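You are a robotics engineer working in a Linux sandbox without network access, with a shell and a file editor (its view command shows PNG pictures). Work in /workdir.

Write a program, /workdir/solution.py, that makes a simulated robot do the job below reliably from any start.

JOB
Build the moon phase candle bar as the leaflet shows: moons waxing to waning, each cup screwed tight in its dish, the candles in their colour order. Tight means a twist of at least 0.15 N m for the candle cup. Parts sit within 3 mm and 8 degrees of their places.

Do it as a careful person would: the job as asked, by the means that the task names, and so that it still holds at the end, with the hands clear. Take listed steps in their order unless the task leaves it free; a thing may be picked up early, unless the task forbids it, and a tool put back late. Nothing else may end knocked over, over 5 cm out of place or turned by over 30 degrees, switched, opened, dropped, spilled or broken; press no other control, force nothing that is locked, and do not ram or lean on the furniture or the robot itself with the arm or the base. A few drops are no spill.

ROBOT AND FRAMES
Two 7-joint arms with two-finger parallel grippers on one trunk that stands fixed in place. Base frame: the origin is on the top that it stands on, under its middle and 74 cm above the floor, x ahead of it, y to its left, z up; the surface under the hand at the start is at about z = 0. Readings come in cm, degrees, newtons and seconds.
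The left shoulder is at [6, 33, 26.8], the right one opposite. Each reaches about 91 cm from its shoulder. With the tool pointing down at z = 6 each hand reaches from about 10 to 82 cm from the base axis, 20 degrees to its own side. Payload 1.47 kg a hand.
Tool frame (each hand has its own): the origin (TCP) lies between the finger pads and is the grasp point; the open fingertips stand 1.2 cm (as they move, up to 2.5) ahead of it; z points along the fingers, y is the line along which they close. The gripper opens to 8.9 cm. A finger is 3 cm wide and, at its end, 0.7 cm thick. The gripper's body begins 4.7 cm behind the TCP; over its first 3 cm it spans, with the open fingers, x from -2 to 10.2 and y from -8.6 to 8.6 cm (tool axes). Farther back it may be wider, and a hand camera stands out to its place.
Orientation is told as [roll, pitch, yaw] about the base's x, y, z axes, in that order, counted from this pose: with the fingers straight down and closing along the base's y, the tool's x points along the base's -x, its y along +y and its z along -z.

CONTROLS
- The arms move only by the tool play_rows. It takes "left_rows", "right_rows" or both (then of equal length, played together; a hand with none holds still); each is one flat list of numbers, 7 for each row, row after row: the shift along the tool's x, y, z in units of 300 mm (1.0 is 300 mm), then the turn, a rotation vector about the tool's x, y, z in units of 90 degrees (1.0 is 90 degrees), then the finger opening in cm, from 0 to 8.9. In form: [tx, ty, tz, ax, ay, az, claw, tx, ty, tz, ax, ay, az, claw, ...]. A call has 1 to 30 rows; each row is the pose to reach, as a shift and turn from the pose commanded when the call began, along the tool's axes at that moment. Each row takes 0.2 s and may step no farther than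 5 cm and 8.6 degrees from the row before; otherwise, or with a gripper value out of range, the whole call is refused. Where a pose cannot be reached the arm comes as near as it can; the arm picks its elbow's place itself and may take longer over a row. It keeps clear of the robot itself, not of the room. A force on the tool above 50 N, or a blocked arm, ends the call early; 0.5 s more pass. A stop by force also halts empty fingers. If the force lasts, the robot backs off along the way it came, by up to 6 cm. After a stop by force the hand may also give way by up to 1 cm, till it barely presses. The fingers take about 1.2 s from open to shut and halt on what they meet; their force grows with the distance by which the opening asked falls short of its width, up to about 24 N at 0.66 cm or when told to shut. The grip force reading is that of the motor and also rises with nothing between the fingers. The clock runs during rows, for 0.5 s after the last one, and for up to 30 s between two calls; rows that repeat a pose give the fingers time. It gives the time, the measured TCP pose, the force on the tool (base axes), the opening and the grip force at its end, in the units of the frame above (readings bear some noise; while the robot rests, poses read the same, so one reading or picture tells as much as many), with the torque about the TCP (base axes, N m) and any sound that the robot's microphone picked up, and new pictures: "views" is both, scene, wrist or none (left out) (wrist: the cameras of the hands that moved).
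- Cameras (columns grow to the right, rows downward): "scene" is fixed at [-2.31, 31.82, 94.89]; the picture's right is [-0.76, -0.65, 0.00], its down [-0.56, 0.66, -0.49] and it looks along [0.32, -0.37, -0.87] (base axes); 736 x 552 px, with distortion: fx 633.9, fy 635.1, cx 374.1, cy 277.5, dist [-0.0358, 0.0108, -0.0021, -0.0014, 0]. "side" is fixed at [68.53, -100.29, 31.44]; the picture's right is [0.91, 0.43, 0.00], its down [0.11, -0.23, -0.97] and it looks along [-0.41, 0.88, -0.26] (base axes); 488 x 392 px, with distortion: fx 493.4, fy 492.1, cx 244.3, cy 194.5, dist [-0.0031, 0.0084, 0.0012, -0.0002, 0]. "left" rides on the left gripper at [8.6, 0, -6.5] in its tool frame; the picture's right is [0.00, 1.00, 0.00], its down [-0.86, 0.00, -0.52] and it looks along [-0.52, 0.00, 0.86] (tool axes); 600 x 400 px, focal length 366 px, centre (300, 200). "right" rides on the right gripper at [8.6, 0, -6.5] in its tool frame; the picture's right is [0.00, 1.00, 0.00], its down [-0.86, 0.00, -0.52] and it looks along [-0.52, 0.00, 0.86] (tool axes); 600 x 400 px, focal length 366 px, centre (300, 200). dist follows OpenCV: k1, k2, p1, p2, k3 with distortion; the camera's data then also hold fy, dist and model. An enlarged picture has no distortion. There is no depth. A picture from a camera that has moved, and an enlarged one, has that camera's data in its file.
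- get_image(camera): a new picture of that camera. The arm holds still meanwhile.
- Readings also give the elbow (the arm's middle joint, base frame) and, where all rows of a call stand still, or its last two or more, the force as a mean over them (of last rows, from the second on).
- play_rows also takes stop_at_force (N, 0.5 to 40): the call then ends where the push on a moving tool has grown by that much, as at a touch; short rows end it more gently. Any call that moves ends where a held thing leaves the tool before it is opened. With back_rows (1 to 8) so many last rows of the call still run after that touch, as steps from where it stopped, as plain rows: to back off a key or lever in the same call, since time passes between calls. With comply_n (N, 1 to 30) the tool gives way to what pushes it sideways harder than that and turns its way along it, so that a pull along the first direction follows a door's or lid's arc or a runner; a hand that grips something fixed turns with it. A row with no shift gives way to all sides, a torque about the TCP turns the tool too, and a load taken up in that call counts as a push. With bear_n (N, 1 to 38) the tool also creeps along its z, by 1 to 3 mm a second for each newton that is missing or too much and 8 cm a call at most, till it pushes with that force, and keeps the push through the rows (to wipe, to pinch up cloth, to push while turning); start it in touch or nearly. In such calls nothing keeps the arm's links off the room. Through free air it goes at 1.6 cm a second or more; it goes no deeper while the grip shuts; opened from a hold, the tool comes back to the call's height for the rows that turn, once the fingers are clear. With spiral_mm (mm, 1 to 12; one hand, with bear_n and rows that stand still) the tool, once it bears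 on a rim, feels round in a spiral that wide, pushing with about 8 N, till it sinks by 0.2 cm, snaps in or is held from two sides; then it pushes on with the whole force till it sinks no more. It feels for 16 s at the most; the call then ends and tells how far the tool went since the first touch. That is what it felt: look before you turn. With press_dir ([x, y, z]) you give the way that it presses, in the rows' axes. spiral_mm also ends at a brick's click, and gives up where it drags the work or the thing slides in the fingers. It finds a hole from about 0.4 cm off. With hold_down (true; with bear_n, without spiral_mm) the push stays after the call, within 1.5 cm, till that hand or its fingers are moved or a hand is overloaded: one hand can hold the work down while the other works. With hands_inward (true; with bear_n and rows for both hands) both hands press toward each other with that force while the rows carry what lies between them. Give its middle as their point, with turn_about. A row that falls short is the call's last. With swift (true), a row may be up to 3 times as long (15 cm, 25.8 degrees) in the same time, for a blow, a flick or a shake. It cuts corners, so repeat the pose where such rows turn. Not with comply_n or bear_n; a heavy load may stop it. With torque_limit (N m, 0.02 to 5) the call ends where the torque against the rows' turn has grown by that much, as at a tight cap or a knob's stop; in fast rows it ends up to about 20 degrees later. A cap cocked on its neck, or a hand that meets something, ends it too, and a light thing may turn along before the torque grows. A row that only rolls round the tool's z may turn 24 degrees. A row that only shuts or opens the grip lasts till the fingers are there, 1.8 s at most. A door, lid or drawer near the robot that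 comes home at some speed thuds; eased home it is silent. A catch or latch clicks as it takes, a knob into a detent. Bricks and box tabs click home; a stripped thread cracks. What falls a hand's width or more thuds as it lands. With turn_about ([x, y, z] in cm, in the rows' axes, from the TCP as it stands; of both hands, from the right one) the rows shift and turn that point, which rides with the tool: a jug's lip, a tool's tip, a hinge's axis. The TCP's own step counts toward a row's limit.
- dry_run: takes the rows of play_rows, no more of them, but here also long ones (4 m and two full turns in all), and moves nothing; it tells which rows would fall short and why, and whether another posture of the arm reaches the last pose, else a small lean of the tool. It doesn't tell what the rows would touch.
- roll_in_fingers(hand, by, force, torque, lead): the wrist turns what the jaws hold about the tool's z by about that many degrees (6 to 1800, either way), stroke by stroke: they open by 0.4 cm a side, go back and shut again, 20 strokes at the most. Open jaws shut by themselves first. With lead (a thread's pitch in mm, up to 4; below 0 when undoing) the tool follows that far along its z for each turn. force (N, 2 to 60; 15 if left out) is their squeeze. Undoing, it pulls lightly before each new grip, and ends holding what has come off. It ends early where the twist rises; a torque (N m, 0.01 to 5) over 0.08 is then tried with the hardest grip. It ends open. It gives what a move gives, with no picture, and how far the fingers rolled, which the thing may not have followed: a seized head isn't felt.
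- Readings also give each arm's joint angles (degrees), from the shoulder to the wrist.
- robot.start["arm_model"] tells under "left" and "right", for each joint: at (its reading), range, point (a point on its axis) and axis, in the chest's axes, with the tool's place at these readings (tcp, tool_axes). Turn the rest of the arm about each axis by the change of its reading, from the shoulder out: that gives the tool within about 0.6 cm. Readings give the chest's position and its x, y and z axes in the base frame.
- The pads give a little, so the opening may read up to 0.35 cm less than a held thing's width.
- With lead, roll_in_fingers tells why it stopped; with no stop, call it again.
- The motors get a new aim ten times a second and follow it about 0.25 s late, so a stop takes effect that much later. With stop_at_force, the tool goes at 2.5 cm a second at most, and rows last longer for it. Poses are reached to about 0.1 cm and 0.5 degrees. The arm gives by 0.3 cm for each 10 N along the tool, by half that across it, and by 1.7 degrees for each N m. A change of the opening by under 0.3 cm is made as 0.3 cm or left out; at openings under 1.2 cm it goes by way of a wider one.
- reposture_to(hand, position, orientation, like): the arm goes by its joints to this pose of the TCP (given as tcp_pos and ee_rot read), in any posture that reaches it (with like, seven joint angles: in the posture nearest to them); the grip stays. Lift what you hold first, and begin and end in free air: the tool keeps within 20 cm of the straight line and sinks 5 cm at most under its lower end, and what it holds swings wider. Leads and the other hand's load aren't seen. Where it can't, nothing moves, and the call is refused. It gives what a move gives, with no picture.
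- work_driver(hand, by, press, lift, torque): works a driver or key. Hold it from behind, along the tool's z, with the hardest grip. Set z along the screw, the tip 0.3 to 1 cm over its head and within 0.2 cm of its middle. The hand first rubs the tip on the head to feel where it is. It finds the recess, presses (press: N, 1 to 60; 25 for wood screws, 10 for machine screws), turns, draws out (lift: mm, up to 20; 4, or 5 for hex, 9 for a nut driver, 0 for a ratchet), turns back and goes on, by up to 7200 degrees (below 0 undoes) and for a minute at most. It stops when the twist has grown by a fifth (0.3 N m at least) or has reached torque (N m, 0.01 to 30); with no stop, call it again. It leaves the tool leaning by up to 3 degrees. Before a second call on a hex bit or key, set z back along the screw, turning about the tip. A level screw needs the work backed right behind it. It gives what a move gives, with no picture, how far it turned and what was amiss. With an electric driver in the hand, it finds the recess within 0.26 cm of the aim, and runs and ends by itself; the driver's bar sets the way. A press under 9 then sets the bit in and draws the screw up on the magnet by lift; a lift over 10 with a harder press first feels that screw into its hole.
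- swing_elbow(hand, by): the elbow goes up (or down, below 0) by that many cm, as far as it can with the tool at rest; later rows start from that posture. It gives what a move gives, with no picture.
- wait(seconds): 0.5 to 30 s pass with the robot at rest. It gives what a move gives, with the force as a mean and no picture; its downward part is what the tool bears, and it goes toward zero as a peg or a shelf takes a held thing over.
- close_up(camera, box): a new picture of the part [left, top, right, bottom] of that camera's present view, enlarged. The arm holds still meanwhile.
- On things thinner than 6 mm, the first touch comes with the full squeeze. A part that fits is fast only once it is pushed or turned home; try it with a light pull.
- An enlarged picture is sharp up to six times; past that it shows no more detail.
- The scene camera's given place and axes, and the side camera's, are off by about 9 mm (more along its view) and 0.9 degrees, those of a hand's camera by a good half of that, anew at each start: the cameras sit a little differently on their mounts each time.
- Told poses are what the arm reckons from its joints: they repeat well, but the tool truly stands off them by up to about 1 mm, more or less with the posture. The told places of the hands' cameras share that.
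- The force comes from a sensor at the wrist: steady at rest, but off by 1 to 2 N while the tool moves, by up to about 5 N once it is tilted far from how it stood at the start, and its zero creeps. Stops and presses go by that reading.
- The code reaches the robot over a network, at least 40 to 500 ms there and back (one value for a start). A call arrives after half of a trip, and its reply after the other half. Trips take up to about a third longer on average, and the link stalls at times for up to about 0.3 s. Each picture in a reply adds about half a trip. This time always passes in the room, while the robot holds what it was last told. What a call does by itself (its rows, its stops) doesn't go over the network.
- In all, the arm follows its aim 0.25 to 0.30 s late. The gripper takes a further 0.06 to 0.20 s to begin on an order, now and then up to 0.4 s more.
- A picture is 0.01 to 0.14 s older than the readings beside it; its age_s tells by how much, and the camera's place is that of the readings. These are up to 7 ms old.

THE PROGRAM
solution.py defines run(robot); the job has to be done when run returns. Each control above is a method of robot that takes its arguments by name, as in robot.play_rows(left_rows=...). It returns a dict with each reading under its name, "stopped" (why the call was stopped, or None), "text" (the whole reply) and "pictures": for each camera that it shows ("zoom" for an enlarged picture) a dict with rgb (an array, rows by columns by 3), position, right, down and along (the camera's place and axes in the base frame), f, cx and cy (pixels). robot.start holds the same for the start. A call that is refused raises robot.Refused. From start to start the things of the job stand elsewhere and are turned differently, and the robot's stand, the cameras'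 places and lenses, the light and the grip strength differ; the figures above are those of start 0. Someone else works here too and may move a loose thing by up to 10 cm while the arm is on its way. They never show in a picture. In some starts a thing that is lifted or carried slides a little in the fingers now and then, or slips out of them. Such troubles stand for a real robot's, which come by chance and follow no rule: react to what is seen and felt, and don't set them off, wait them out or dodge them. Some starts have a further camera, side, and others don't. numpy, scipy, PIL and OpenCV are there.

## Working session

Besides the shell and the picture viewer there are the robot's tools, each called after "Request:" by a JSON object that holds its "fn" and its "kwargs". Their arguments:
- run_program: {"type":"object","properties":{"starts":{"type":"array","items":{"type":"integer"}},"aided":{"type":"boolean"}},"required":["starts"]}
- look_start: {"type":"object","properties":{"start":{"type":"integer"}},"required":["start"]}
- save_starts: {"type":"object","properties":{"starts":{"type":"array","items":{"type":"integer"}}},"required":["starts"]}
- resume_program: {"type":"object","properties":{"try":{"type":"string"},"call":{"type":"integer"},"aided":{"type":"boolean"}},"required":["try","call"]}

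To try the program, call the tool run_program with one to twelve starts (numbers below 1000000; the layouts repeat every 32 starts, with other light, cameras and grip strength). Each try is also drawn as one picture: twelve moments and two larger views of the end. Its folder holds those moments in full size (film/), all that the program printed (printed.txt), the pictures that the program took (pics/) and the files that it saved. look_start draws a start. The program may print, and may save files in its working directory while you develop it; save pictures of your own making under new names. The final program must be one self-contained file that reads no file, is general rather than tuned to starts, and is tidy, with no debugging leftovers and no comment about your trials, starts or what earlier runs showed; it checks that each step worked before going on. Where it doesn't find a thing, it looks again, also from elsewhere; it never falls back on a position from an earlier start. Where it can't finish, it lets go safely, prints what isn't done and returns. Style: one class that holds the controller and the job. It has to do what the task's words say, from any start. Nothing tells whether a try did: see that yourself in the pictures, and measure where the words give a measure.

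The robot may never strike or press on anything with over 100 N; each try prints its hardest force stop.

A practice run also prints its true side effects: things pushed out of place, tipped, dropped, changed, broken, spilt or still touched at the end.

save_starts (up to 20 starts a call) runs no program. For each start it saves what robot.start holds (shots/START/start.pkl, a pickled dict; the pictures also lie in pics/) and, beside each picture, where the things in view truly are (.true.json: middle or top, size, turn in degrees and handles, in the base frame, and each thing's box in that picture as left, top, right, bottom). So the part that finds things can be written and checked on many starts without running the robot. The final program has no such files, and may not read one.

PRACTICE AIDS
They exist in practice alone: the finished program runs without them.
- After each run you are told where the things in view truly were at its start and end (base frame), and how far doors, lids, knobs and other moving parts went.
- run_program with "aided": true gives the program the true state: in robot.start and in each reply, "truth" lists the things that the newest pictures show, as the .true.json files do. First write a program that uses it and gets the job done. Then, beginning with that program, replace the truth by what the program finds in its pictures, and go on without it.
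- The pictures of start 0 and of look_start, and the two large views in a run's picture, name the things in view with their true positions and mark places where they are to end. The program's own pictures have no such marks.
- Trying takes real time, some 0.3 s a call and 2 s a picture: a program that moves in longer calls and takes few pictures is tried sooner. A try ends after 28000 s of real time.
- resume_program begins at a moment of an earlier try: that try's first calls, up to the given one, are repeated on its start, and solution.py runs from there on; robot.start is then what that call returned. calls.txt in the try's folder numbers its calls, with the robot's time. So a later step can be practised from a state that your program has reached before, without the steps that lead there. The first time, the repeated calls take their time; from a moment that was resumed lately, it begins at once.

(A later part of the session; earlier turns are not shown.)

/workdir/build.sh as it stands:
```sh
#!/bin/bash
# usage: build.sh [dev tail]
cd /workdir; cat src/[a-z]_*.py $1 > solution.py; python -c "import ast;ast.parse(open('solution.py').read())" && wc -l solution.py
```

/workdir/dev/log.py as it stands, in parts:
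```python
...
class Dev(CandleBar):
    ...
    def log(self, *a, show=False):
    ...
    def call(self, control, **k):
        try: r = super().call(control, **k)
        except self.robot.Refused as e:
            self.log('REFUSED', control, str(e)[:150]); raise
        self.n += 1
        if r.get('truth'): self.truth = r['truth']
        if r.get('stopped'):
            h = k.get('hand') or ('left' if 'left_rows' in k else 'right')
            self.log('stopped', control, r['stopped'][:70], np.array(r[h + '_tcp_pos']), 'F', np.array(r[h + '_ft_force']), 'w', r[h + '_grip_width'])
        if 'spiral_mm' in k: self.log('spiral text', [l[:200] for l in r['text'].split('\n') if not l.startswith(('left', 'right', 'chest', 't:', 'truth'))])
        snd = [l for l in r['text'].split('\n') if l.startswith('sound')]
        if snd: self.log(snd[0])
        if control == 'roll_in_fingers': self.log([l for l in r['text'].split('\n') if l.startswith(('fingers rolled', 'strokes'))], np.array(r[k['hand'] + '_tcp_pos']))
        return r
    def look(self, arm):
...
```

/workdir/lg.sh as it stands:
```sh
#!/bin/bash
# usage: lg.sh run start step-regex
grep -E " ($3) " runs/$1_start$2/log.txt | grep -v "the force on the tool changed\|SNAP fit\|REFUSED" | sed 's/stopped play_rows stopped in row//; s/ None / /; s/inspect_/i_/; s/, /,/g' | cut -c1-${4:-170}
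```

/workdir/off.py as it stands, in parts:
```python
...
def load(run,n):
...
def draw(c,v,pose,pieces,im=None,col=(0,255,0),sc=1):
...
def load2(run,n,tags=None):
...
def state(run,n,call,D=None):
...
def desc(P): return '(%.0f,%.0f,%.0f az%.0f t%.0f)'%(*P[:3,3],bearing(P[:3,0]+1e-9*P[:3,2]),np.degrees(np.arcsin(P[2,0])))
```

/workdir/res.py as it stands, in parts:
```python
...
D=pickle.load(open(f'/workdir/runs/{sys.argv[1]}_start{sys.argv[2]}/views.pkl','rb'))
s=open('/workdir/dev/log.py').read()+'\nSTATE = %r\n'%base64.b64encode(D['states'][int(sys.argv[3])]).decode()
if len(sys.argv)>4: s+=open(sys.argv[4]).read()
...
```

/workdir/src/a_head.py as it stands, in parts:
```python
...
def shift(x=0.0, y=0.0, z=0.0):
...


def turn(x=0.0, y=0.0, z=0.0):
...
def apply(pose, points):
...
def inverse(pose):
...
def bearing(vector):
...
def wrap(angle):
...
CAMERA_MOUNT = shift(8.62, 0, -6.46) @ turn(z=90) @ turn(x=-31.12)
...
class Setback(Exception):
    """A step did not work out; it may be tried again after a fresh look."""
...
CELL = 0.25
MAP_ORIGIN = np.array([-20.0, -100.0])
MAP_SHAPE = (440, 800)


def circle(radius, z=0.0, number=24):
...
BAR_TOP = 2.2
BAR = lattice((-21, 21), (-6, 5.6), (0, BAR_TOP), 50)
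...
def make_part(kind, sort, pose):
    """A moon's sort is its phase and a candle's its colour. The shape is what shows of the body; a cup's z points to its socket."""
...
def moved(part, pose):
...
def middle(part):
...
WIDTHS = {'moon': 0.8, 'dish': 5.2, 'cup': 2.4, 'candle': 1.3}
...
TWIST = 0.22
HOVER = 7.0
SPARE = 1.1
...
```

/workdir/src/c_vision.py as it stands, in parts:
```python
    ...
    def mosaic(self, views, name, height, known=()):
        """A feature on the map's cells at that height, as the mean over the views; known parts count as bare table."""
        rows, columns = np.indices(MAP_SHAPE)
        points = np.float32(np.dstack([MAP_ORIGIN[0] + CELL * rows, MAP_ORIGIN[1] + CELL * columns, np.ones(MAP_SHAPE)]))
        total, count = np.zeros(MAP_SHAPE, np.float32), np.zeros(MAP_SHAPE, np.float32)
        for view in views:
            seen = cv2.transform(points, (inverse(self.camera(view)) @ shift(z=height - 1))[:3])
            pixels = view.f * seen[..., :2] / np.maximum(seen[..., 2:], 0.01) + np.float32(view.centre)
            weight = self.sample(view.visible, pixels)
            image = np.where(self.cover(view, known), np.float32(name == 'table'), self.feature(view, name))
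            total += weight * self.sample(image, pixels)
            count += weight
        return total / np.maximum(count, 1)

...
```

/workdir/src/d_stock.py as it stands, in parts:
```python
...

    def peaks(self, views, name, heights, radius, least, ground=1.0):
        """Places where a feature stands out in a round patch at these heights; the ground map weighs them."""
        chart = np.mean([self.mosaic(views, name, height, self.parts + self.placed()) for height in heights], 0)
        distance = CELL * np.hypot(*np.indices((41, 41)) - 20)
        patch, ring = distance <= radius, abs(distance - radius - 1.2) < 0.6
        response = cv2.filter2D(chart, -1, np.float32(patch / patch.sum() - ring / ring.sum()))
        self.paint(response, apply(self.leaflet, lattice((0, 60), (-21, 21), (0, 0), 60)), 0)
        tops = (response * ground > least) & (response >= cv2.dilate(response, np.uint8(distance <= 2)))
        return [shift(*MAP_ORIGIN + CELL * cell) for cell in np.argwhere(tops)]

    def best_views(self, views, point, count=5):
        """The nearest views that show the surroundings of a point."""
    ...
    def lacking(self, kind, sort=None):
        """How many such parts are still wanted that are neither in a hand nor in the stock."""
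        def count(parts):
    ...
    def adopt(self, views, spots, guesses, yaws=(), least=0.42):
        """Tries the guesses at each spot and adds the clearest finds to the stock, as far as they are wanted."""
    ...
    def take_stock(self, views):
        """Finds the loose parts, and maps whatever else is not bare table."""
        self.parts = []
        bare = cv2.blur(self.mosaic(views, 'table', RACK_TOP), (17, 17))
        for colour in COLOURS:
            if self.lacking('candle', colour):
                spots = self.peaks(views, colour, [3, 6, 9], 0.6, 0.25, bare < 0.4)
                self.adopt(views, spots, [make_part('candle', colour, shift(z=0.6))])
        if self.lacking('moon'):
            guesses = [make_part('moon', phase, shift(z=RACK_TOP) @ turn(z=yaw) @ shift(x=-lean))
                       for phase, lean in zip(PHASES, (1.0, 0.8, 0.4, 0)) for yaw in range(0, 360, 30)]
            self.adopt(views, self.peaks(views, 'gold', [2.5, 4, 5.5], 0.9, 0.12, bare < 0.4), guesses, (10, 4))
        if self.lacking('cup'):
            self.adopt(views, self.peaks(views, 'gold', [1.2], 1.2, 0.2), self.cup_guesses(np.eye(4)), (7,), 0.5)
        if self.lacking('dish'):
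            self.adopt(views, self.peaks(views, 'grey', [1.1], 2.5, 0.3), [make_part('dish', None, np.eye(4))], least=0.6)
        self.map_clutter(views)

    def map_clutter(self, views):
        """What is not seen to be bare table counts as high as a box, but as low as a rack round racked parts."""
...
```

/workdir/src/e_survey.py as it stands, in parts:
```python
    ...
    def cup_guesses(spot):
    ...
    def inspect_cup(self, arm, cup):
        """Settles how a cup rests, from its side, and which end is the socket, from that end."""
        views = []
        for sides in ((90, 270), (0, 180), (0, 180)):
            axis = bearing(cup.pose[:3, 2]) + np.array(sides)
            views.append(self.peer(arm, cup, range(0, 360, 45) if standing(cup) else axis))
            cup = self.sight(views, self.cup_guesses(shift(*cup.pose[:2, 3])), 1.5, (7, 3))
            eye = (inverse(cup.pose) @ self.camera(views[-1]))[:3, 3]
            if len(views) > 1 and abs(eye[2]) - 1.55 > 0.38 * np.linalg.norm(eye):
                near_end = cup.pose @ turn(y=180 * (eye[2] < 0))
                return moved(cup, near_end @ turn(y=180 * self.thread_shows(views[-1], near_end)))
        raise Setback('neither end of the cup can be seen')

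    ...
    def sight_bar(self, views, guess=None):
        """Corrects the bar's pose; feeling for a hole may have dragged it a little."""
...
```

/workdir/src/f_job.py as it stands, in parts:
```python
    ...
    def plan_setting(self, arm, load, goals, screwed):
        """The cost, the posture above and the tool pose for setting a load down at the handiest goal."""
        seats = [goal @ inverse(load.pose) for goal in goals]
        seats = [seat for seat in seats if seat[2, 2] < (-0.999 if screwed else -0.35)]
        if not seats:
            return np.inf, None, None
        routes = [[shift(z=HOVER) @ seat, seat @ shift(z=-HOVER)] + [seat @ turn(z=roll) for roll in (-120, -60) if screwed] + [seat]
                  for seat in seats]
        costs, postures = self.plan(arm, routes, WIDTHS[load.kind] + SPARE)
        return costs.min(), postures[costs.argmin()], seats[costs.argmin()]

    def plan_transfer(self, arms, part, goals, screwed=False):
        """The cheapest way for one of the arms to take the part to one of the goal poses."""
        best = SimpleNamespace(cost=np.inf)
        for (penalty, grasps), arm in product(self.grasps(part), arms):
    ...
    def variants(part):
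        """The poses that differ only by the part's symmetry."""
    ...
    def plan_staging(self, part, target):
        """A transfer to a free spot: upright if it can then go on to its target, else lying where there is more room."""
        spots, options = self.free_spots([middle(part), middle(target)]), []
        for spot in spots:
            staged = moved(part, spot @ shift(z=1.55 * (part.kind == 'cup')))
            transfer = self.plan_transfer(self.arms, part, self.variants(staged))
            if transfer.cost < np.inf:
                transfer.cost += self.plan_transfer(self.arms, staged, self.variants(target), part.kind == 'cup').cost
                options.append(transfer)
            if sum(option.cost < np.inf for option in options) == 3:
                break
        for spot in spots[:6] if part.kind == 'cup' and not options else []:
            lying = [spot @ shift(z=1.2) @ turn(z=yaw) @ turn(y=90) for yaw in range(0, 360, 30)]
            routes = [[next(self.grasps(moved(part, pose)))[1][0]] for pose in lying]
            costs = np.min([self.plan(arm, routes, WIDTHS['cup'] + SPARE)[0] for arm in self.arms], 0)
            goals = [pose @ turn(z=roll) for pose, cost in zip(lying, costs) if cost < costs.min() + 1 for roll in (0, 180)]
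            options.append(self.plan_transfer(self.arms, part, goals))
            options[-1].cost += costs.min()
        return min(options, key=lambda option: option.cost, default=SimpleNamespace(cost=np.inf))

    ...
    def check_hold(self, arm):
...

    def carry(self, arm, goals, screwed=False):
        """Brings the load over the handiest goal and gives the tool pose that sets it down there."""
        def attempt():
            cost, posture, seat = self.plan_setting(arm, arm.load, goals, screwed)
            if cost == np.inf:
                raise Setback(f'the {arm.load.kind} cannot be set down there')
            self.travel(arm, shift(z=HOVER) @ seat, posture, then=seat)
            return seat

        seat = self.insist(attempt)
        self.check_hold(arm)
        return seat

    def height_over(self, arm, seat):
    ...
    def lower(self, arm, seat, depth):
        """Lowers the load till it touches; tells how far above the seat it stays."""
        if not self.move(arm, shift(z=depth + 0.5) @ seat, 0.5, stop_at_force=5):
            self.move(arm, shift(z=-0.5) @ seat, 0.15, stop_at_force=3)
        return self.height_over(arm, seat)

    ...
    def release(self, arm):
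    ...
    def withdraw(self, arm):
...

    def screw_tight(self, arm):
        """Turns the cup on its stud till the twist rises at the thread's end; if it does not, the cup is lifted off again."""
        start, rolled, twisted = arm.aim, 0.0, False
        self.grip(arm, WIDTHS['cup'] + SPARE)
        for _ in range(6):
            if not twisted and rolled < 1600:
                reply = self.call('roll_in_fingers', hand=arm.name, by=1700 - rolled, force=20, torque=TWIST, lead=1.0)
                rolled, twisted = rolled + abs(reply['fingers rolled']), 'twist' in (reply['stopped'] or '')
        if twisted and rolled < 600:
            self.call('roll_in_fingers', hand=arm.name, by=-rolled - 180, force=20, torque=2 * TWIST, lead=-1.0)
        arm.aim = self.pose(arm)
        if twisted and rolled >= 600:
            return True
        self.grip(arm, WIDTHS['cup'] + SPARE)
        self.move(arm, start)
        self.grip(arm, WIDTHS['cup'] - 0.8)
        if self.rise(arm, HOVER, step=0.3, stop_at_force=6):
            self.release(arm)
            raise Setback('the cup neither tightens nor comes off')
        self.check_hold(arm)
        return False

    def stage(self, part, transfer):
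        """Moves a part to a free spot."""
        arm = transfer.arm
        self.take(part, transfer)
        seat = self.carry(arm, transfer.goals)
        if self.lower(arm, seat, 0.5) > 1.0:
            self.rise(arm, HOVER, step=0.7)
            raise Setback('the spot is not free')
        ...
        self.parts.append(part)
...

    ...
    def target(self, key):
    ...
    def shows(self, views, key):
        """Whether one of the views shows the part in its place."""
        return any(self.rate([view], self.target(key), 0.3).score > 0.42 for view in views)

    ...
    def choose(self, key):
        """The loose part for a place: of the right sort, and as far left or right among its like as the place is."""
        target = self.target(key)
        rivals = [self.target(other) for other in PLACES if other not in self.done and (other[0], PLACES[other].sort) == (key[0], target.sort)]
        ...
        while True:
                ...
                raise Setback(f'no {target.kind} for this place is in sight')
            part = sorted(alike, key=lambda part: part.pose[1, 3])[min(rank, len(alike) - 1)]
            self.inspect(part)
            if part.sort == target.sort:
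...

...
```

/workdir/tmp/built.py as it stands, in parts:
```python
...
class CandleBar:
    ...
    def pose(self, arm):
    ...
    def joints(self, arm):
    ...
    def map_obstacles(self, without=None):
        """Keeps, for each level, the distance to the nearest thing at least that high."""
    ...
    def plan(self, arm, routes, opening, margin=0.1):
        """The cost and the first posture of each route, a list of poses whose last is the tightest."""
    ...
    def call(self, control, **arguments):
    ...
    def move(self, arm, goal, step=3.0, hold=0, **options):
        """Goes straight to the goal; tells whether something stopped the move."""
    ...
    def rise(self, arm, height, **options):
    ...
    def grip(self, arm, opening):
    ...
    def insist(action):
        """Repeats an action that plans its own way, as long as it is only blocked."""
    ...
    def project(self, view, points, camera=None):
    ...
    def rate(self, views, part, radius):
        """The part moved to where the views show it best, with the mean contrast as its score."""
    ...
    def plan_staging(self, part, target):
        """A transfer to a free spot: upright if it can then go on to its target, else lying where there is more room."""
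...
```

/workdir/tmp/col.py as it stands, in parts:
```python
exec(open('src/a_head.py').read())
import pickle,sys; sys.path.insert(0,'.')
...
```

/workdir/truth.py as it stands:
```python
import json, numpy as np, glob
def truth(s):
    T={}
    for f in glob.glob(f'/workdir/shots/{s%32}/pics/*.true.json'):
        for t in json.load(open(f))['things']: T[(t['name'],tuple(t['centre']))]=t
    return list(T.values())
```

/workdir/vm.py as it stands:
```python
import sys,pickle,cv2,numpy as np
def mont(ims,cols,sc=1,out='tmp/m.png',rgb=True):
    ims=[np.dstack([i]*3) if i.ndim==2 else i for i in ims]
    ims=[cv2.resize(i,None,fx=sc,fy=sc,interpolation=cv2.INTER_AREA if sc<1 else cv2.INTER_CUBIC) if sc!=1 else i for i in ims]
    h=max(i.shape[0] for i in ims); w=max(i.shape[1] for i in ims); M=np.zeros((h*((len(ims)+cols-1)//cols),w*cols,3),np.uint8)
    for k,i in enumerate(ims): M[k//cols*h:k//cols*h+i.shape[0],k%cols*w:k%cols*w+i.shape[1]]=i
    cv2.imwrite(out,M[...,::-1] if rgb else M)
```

```bash
cd /workdir; cp -r src tmp/src_before_032; python - <<'E'
import re
def sub(f,a,b):
    s=open(f).read(); assert s.count(a)==1,(f,a,s.count(a)); open(f,'w').write(s.replace(a,b))
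J='src/f_job.py'
sub(J,'''        costs, postures = self.plan(arm, routes, WIDTHS[load.kind] + SPARE)
        return costs.min(), postures[costs.argmin()], seats[costs.argmin()]
''','''        costs, postures = self.plan(arm, routes, WIDTHS[load.kind] + SPARE)
        if screwed:
            cameras = np.array([[seat @ turn(z=-roll) @ CAMERA_MOUNT for roll in range(0, 121, 30)] for seat in seats])
            costs += np.maximum(0, 13 - np.linalg.norm(cameras[..., :2, 3] - arm.shoulder[:2], axis=2).min(1))
        return costs.min(), postures[costs.argmin()], seats[costs.argmin()]
''')
sub(J,'''        for spot in spots[:6] if part.kind == 'cup' and not options else []:
''','''        awkward = part.kind == 'cup' and all(option.cost > 9 for option in options)
        for spot in spots[:6] if awkward else []:
''')
sub(J,'''    def carry(self, arm, goals, screwed=False):
        """Brings the load over the handiest goal and gives the tool pose that sets it down there."""
''','''    def carry(self, arm, goals, screwed=False):
        """Brings the hand over the handiest goal and gives the tool pose that has its load there."""
''')
sub(J,'''        seat = self.insist(attempt)
        self.check_hold(arm)
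        return seat
''','''        return self.insist(attempt)
''')
sub(J,'''        """Lowers the load till it touches; tells how far above the seat it stays."""
''','''        """Lowers the load till it touches; tells how far above the seat it stays."""
        self.check_hold(arm)
''')
s=open(J).read(); a=s.index('    def screw_tight'); b=s.index('    def stage(')
s=s[:a]+'''    def change_posture(self, arm, cramped):
        """Leaves the cup on its stud and comes down round it again in another posture."""
        goals = self.variants(moved(arm.load, arm.aim @ arm.load.pose))
        self.misses.append((arm, cramped))
        self.grip(arm, WIDTHS['cup'] + SPARE)
        self.withdraw(arm)
        if self.move(arm, self.carry(arm, goals, screwed=True), 0.5, stop_at_force=5):
            raise Setback('the hand met something on its way to the cup')

    def screw_tight(self, arm):
        """Turns the cup on its stud till the twist rises at the thread's end; if it does not, the cup is lifted off again."""
        start, rolled, stop = arm.aim, 0.0, ''
        self.grip(arm, WIDTHS['cup'] + SPARE)
        for _ in range(8):
            posture = self.joints(arm)
            reply = self.call('roll_in_fingers', hand=arm.name, by=1700 - rolled, force=20, torque=TWIST, lead=1.0)
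            rolled, stop, arm.aim = rolled + abs(reply['fingers rolled']), reply['stopped'] or '', self.pose(arm)
            if rolled > 1600 or (stop and 'room' not in stop):
                break
            if stop:
                self.change_posture(arm, posture)
                start = arm.aim
        if 'twist' in stop:
            if rolled > 600:
                return True
            self.call('roll_in_fingers', hand=arm.name, by=-rolled - 180, force=20, torque=2 * TWIST, lead=-1.0)
            arm.aim = self.pose(arm)
        self.grip(arm, WIDTHS['cup'] + SPARE)
        self.move(arm, start)
        self.grip(arm, WIDTHS['cup'] - 0.8)
        if self.rise(arm, HOVER, step=0.3, stop_at_force=6):
            self.release(arm)
            raise Setback('the cup neither tightens nor comes off')
        self.check_hold(arm)
        return False

'''+s[b:]
open(J,'w').write(s)
sub(J,".score > 0.42 for view in views)",".score > 0.55 for view in views)")
sub(J,'''        """The loose part for a place: of the right sort, and as far left or right among its like as the place is."""
''','''        """The loose part for a place: one that lies on the bar, else one as far left or right among its like as the place is."""
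''')
sub(J,'''            part = sorted(alike, key=lambda part: part.pose[1, 3])[min(rank, len(alike) - 1)]
''','''            alike = [part for part in alike if self.floor(part.pose[:3, 3])] or alike
            part = sorted(alike, key=lambda part: part.pose[1, 3])[min(rank, len(alike) - 1)]
''')
D='src/d_stock.py'
sub(D,'''        if self.lacking('cup'):
            self.adopt(views, self.peaks(views, 'gold', [1.2], 1.2, 0.2), self.cup_guesses(np.eye(4)), (7,), 0.5)
        if self.lacking('dish'):
            self.adopt(views, self.peaks(views, 'grey', [1.1], 2.5, 0.3), [make_part('dish', None, np.eye(4))], least=0.6)
''','''        for floor in (0, BAR_TOP):
            ground = self.floor(MAP_POINTS) == floor
            if self.lacking('cup'):
                self.adopt(views, self.peaks(views, 'gold', [floor + 1.2], 1.2, 0.2, ground), self.cup_guesses(shift(z=floor)), (7,), 0.5)
            if self.lacking('dish'):
                self.adopt(views, self.peaks(views, 'grey', [floor + 1.1], 2.5, 0.3, ground), [make_part('dish', None, shift(z=floor))], (), 0.6)
''')
sub(D,'''    def peaks(self, views, name, heights, radius, least, ground=1.0):
        """Places where a feature stands out in a round patch at these heights; the ground map weighs them."""
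''','''    def floor(self, points):
        """The height of what lies under these points: the bar or the table."""
        local = apply(inverse(self.bar), points)[..., :2]
        return BAR_TOP * ((local > BAR.min(0)[:2]) & (local < BAR.max(0)[:2])).all(-1)

    def peaks(self, views, name, heights, radius, least, ground):
        """Places on the ground given where a feature stands out in a round patch at these heights."""
''')
sub('src/e_survey.py',"self.cup_guesses(shift(*cup.pose[:2, 3]))","self.cup_guesses(shift(*cup.pose[:2, 3], self.floor(middle(cup))))")
sub('src/a_head.py','''MAP_SHAPE = (440, 800)
''','''MAP_SHAPE = (440, 800)
MAP_POINTS = np.float32(np.dstack([*(MAP_ORIGIN[:, None, None] + CELL * np.indices(MAP_SHAPE)), np.ones(MAP_SHAPE)]))
''')
sub('src/c_vision.py','''        rows, columns = np.indices(MAP_SHAPE)
        points = np.float32(np.dstack([MAP_ORIGIN[0] + CELL * rows, MAP_ORIGIN[1] + CELL * columns, np.ones(MAP_SHAPE)]))
''','')
sub('src/c_vision.py',"cv2.transform(points, (inverse","cv2.transform(MAP_POINTS, (inverse")
E
cat > tmp/t1.py <<'E'
exec(open('/workdir/off.py').read())
# 1: dish on stud in start 19
c,V=load2('031',19,['look_from'])
s=state('031',19,125)
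for k in ('bar','done','leaflet'): setattr(c,k,getattr(s,k))
vs=[v for v in V if 125<v.n<=151]
c.sight_bar(c.best_views(vs,c.bar[:3,3],4)); t=time.time(); c.take_stock(vs); print(time.time()-t)
for p in c.parts:
    if p.kind in('dish','cup'): print(p.kind,p.pose[:3,3],round(p.score,2))
print(c.target(('dish',3)).pose[:3,3])
part=c.choose(('dish',3)); print('chosen',part.pose[:3,3]); c.map_obstacles(part)
for a,b in zip(c.arms,s.arms): a.parked=b.parked
t=c.plan_transfer(c.arms,part,c.variants(c.target(('dish',3)))); print(t.cost,t.arm.name,desc(t.grasp),t.posture)
# 2: screw posture in start 21
c=state('031',21,409); arm=c.arms[1]
cost,q,seat=c.plan_setting(arm,arm.load,c.variants(c.target(('cup',3))),True)
print(cost,q,desc(seat),wrap(bearing(seat[:3,0])-bearing(seat[:3,3]-arm.shoulder)))
for i in range(3):
    c.misses.append((arm,q)); cost,q,seat=c.plan_setting(arm,arm.load,c.variants(c.target(('cup',3))),True)
    print(cost,q,desc(seat),wrap(bearing(seat[:3,0])-bearing(seat[:3,3]-arm.shoulder)))
E
python tmp/t1.py; ./lg.sh 031 21 cup0 160 | head -24
```

```text
4.428671598434448
cup [ 11.17 -23.98   1.2 ] 0.8
cup [ 40.89 -22.2    1.2 ] 0.79
cup [ 22.72 -66.42   1.2 ] 0.79
cup [  9.98 -12.54   1.2 ] 0.72
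dish [  2.97 -45.42   0.  ] 0.83
dish [12.21 10.47 -0.  ] 0.82
[ 20.49 -39.6    2.2 ]
chosen [  2.97 -45.42   0.  ]
2.2782450826442187 right (3,-46,3 az-105 t-38) [-104.46   -8.31   -0.    154.13    0.35   72.17    0.31]
2.502583271976911 [ -44.58  -27.01   39.63  153.89 -157.7   -49.75  128.43] (24,-30,6 az29 t0) 19.51950255143757
2.589731288016809 [ 61.14 -26.45 -38.64 153.81 158.52 -49.46 -18.68] (24,-30,6 az-121 t0) -130.4804973972508
3.594602254325995 [ 89.37 -45.58 -53.58 157.45 138.94 -61.07 -34.84] (24,-30,6 az-76 t0) -85.48049738617695
3.987517462925411 [111.22 -77.7  -59.14 162.49 122.87 -87.   -52.33] (24,-30,6 az-31 t0) -40.48049740247393
146 t219 cup0 SNAP real 572
149 t223 cup0 sight i_cup cup [19.68,9.95,1.2] ax [-0.89,0.45,0.0] d [0.09,-0.11] score 0.84
151 t226 cup0 sight i_cup cup [19.57,10.11,1.2] ax [-0.89,0.46,0.0] d [-0.1,0.16] score 0.84
151 t226 cup0 stage to [26.0,16.0,1.55] ax [0.0,0.0,1.0]
151 t226 cup0 take left cup cost 6.49 tilt -25.0 q [3,-59,56,169,-120,-42,-20]
162 t246 cup0 BLOCKED left the arm cannot get there [2,-56,54,167,-117,-36,-18] -> [3,-59,56,169,-120,-42,-20]
162 t246 cup0 stage to [26.0,16.0,1.55] ax [0.0,0.0,1.0]
162 t246 cup0 take left cup cost 13.99 tilt -25.0 q [3,-59,56,169,-120,-42,-20]
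166 t254 cup0 BLOCKED left the arm cannot get there [3,-56,55,168,-120,-39,-18] -> [3,-59,56,169,-120,-42,-20]
166 t254 cup0 stage to [26.0,16.0,1.55] ax [0.0,0.0,1.0]
166 t254 cup0 take left cup cost 21.99 tilt -25.0 q [3,-59,56,169,-120,-42,-20]
170 t262 cup0 BLOCKED left the arm cannot get there [4,-56,55,168,-121,-38,-17] -> [3,-59,56,169,-120,-42,-20]
170 t262 cup0 stage to [26.0,16.0,1.55] ax [0.0,0.0,1.0]
170 t262 cup0 take left cup cost 29.99 tilt -25.0 q [3,-59,56,169,-120,-42,-20]
172 t268 cup0 BLOCKED left the arm cannot get there [4,-56,55,168,-121,-38,-17] -> [3,-59,56,169,-120,-42,-20]
172 t268 cup0 stage to [26.0,16.0,1.55] ax [0.0,0.0,1.0]
172 t268 cup0 take left cup cost 37.99 tilt -25.0 q [3,-59,56,169,-120,-42,-20]
173 t274 cup0 BLOCKED left the arm cannot get there [4,-56,55,168,-121,-38,-17] -> [3,-59,56,169,-120,-42,-20]
173 t274 cup0 stage to [26.0,16.0,1.55] ax [0.0,0.0,1.0]
173 t274 cup0 take left cup cost 45.99 tilt -25.0 q [3,-59,56,169,-120,-42,-20]
174 t280 cup0 BLOCKED left the arm cannot get there [4,-56,55,168,-121,-38,-17] -> [3,-59,56,169,-120,-42,-20]
174 t280 cup0 SETBACK the arm cannot get there
176 t284 cup0 SNAP survey
176 t284 cup0 vias 1
```

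```bash
cd /workdir; cat > tmp/t1.py <<'E'
exec(open('/workdir/off.py').read())
c,V=load2('031',19,['look_from'])
s=state('031',19,125)
for k in ('bar','done','leaflet'): setattr(c,k,getattr(s,k))
vs=[v for v in V if 125<v.n<=151]
c.sight_bar(c.best_views(vs,c.bar[:3,3],4))
T=c.target(('dish',3))
near=c.best_views(vs,middle(T))
print([ round(c.rate([v],T,1.0).score,2) for v in near], [ c.rate([v],T,1.0).pose[:2,3] for v in near])
print([p[:2,3] for p in c.peaks(vs,'grey',[3.3],2.5,0.2,c.floor(MAP_POINTS)>0)])
ims=[]
for v in near:
    u=c.project(v,middle(T)).astype(int); im=draw(c,v,T.pose,T.shape,sc=4)
    im=cv2.copyMakeBorder(im,200,200,200,200,0); ims.append(im[4*u[1]:4*u[1]+400,4*u[0]:4*u[0]+400])
print([ (t['name'],t['centre'],t['tilt']) for t in near[0].truth if 'dish' in t['name']])
cv2.imwrite('tmp/a.png',np.hstack(ims)[...,::-1])
E
python tmp/t1.py
```

```text
[np.float64(0.61)] [array([ 20.49, -39.6 ])]
[array([ 20.5, -39.5])]
[('drip dish', [20.0, -9.6, 2.8], 0), ('drip dish', [12.1, 10.6, 0.6], 0), ('drip dish', [20.5, -39.6, 2.8], 0), ('drip dish', [3.0, -45.3, 0.6], 0)]
```

View /workdir/tmp/a.png

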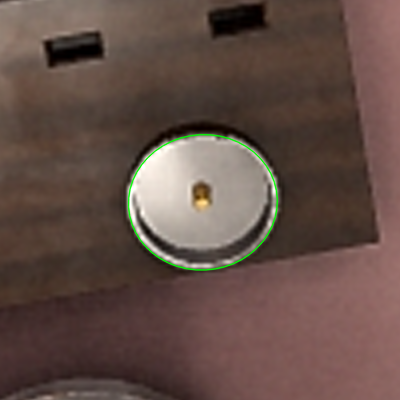

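```bash
cd /workdir; python - <<'E'
def sub(f,a,b):
    s=open(f).read(); assert s.count(a)==1,(f,a,s.count(a)); open(f,'w').write(s.replace(a,b))
D='src/d_stock.py'
s=open(D).read(); a=s.index('        for floor in (0, BAR_TOP):'); b=s.index('        self.map_clutter(views)')
s=s[:a]+'''        for floor, least in (0, 0.6), (BAR_TOP, 0.45):
            ground = self.floor(MAP_POINTS) == floor
            if self.lacking('cup'):
                spots = self.peaks(views, 'gold', [floor + 1.2], 1.2, 0.2, ground)
                self.adopt(views, spots, self.cup_guesses(shift(z=floor)), (7,), 0.5)
            if self.lacking('dish'):
                spots = self.peaks(views, 'grey', [floor + 1.1], 2.5, least / 2, ground)
                self.adopt(views, spots, [make_part('dish', None, shift(z=floor))], (), least)
'''+s[b:]
open(D,'w').write(s)
E
cat > tmp/t1.py <<'E'
exec(open('/workdir/off.py').read())
c,V=load2('031',19,['look_from'])
s=state('031',19,125)
for k in ('bar','done','leaflet'): setattr(c,k,getattr(s,k))
vs=[v for v in V if 125<v.n<=151]
c.sight_bar(c.best_views(vs,c.bar[:3,3],4)); t=time.time(); c.take_stock(vs); print(time.time()-t)
for p in c.parts:
    if p.kind in('dish','cup'): print(p.kind,p.pose[:3,3],round(p.score,2))
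part=c.choose(('dish',3)); print('chosen',part.pose[:3,3]); c.map_obstacles(part)
for a,b in zip(c.arms,s.arms): a.parked=b.parked
t=c.plan_transfer(c.arms,part,c.variants(c.target(('dish',3)))); print(t.cost,t.arm.name,desc(t.grasp),t.posture)
# staging in 21
c=state('031',21,162); 
part=min([p for p in c.parts if p.kind=='cup'],key=lambda p:np.linalg.norm(p.pose[:2,3]-[19.6,10.1])); c.map_obstacles(part)
c.misses.append((c.arms[0],np.array([3,-59,56,169,-120,-42,-20.])))
t0=time.time(); t=c.plan_staging(part,c.target(('cup',0))); print(time.time()-t0,t.cost,t.arm.name,desc(t.grasp),t.posture,t.goals[0][:3,3],t.goals[0][:3,2])
E
python tmp/t1.py
```

```text
4.782214641571045
cup [ 11.17 -23.98   1.2 ] 0.8
cup [ 40.89 -22.2    1.2 ] 0.79
cup [ 22.72 -66.42   1.2 ] 0.79
cup [  9.98 -12.54   1.2 ] 0.72
dish [  2.97 -45.42   0.  ] 0.83
dish [12.21 10.47 -0.  ] 0.82
dish [ 20.5 -39.5   2.2] 0.59
chosen [ 20.5 -39.5   2.2]
1.5871821615909818 right (20,-39,5 az-30 t-20) [-26.19 -32.54  -0.2  164.07   1.24  68.44   3.  ]
10.231598138809204 0.7507978188383752 left (20,10,3 az-27 t0) [ 59.33 -28.25   0.   167.41  -0.    40.83  31.95] [50.  18.   1.2] [0.87 0.5  0.  ]
```

```bash
cd /workdir; python - <<'E'
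s=open('dev/log.py').read()
s=s.replace("np.array(r[k['hand'] + '_tcp_pos']))\n","np.array(r[k['hand'] + '_tcp_pos']), 'q', np.round(r[k['hand'] + '_joint angles']).astype(int))\n")
open('dev/log.py','w').write(s)
E
./build.sh dev/log.py; df -h /workdir | tail -1; du -sh runs
```

```text
1529 solution.py
/dev/vda        252G  4.1G   78G   6% /
2.6G	runs
```

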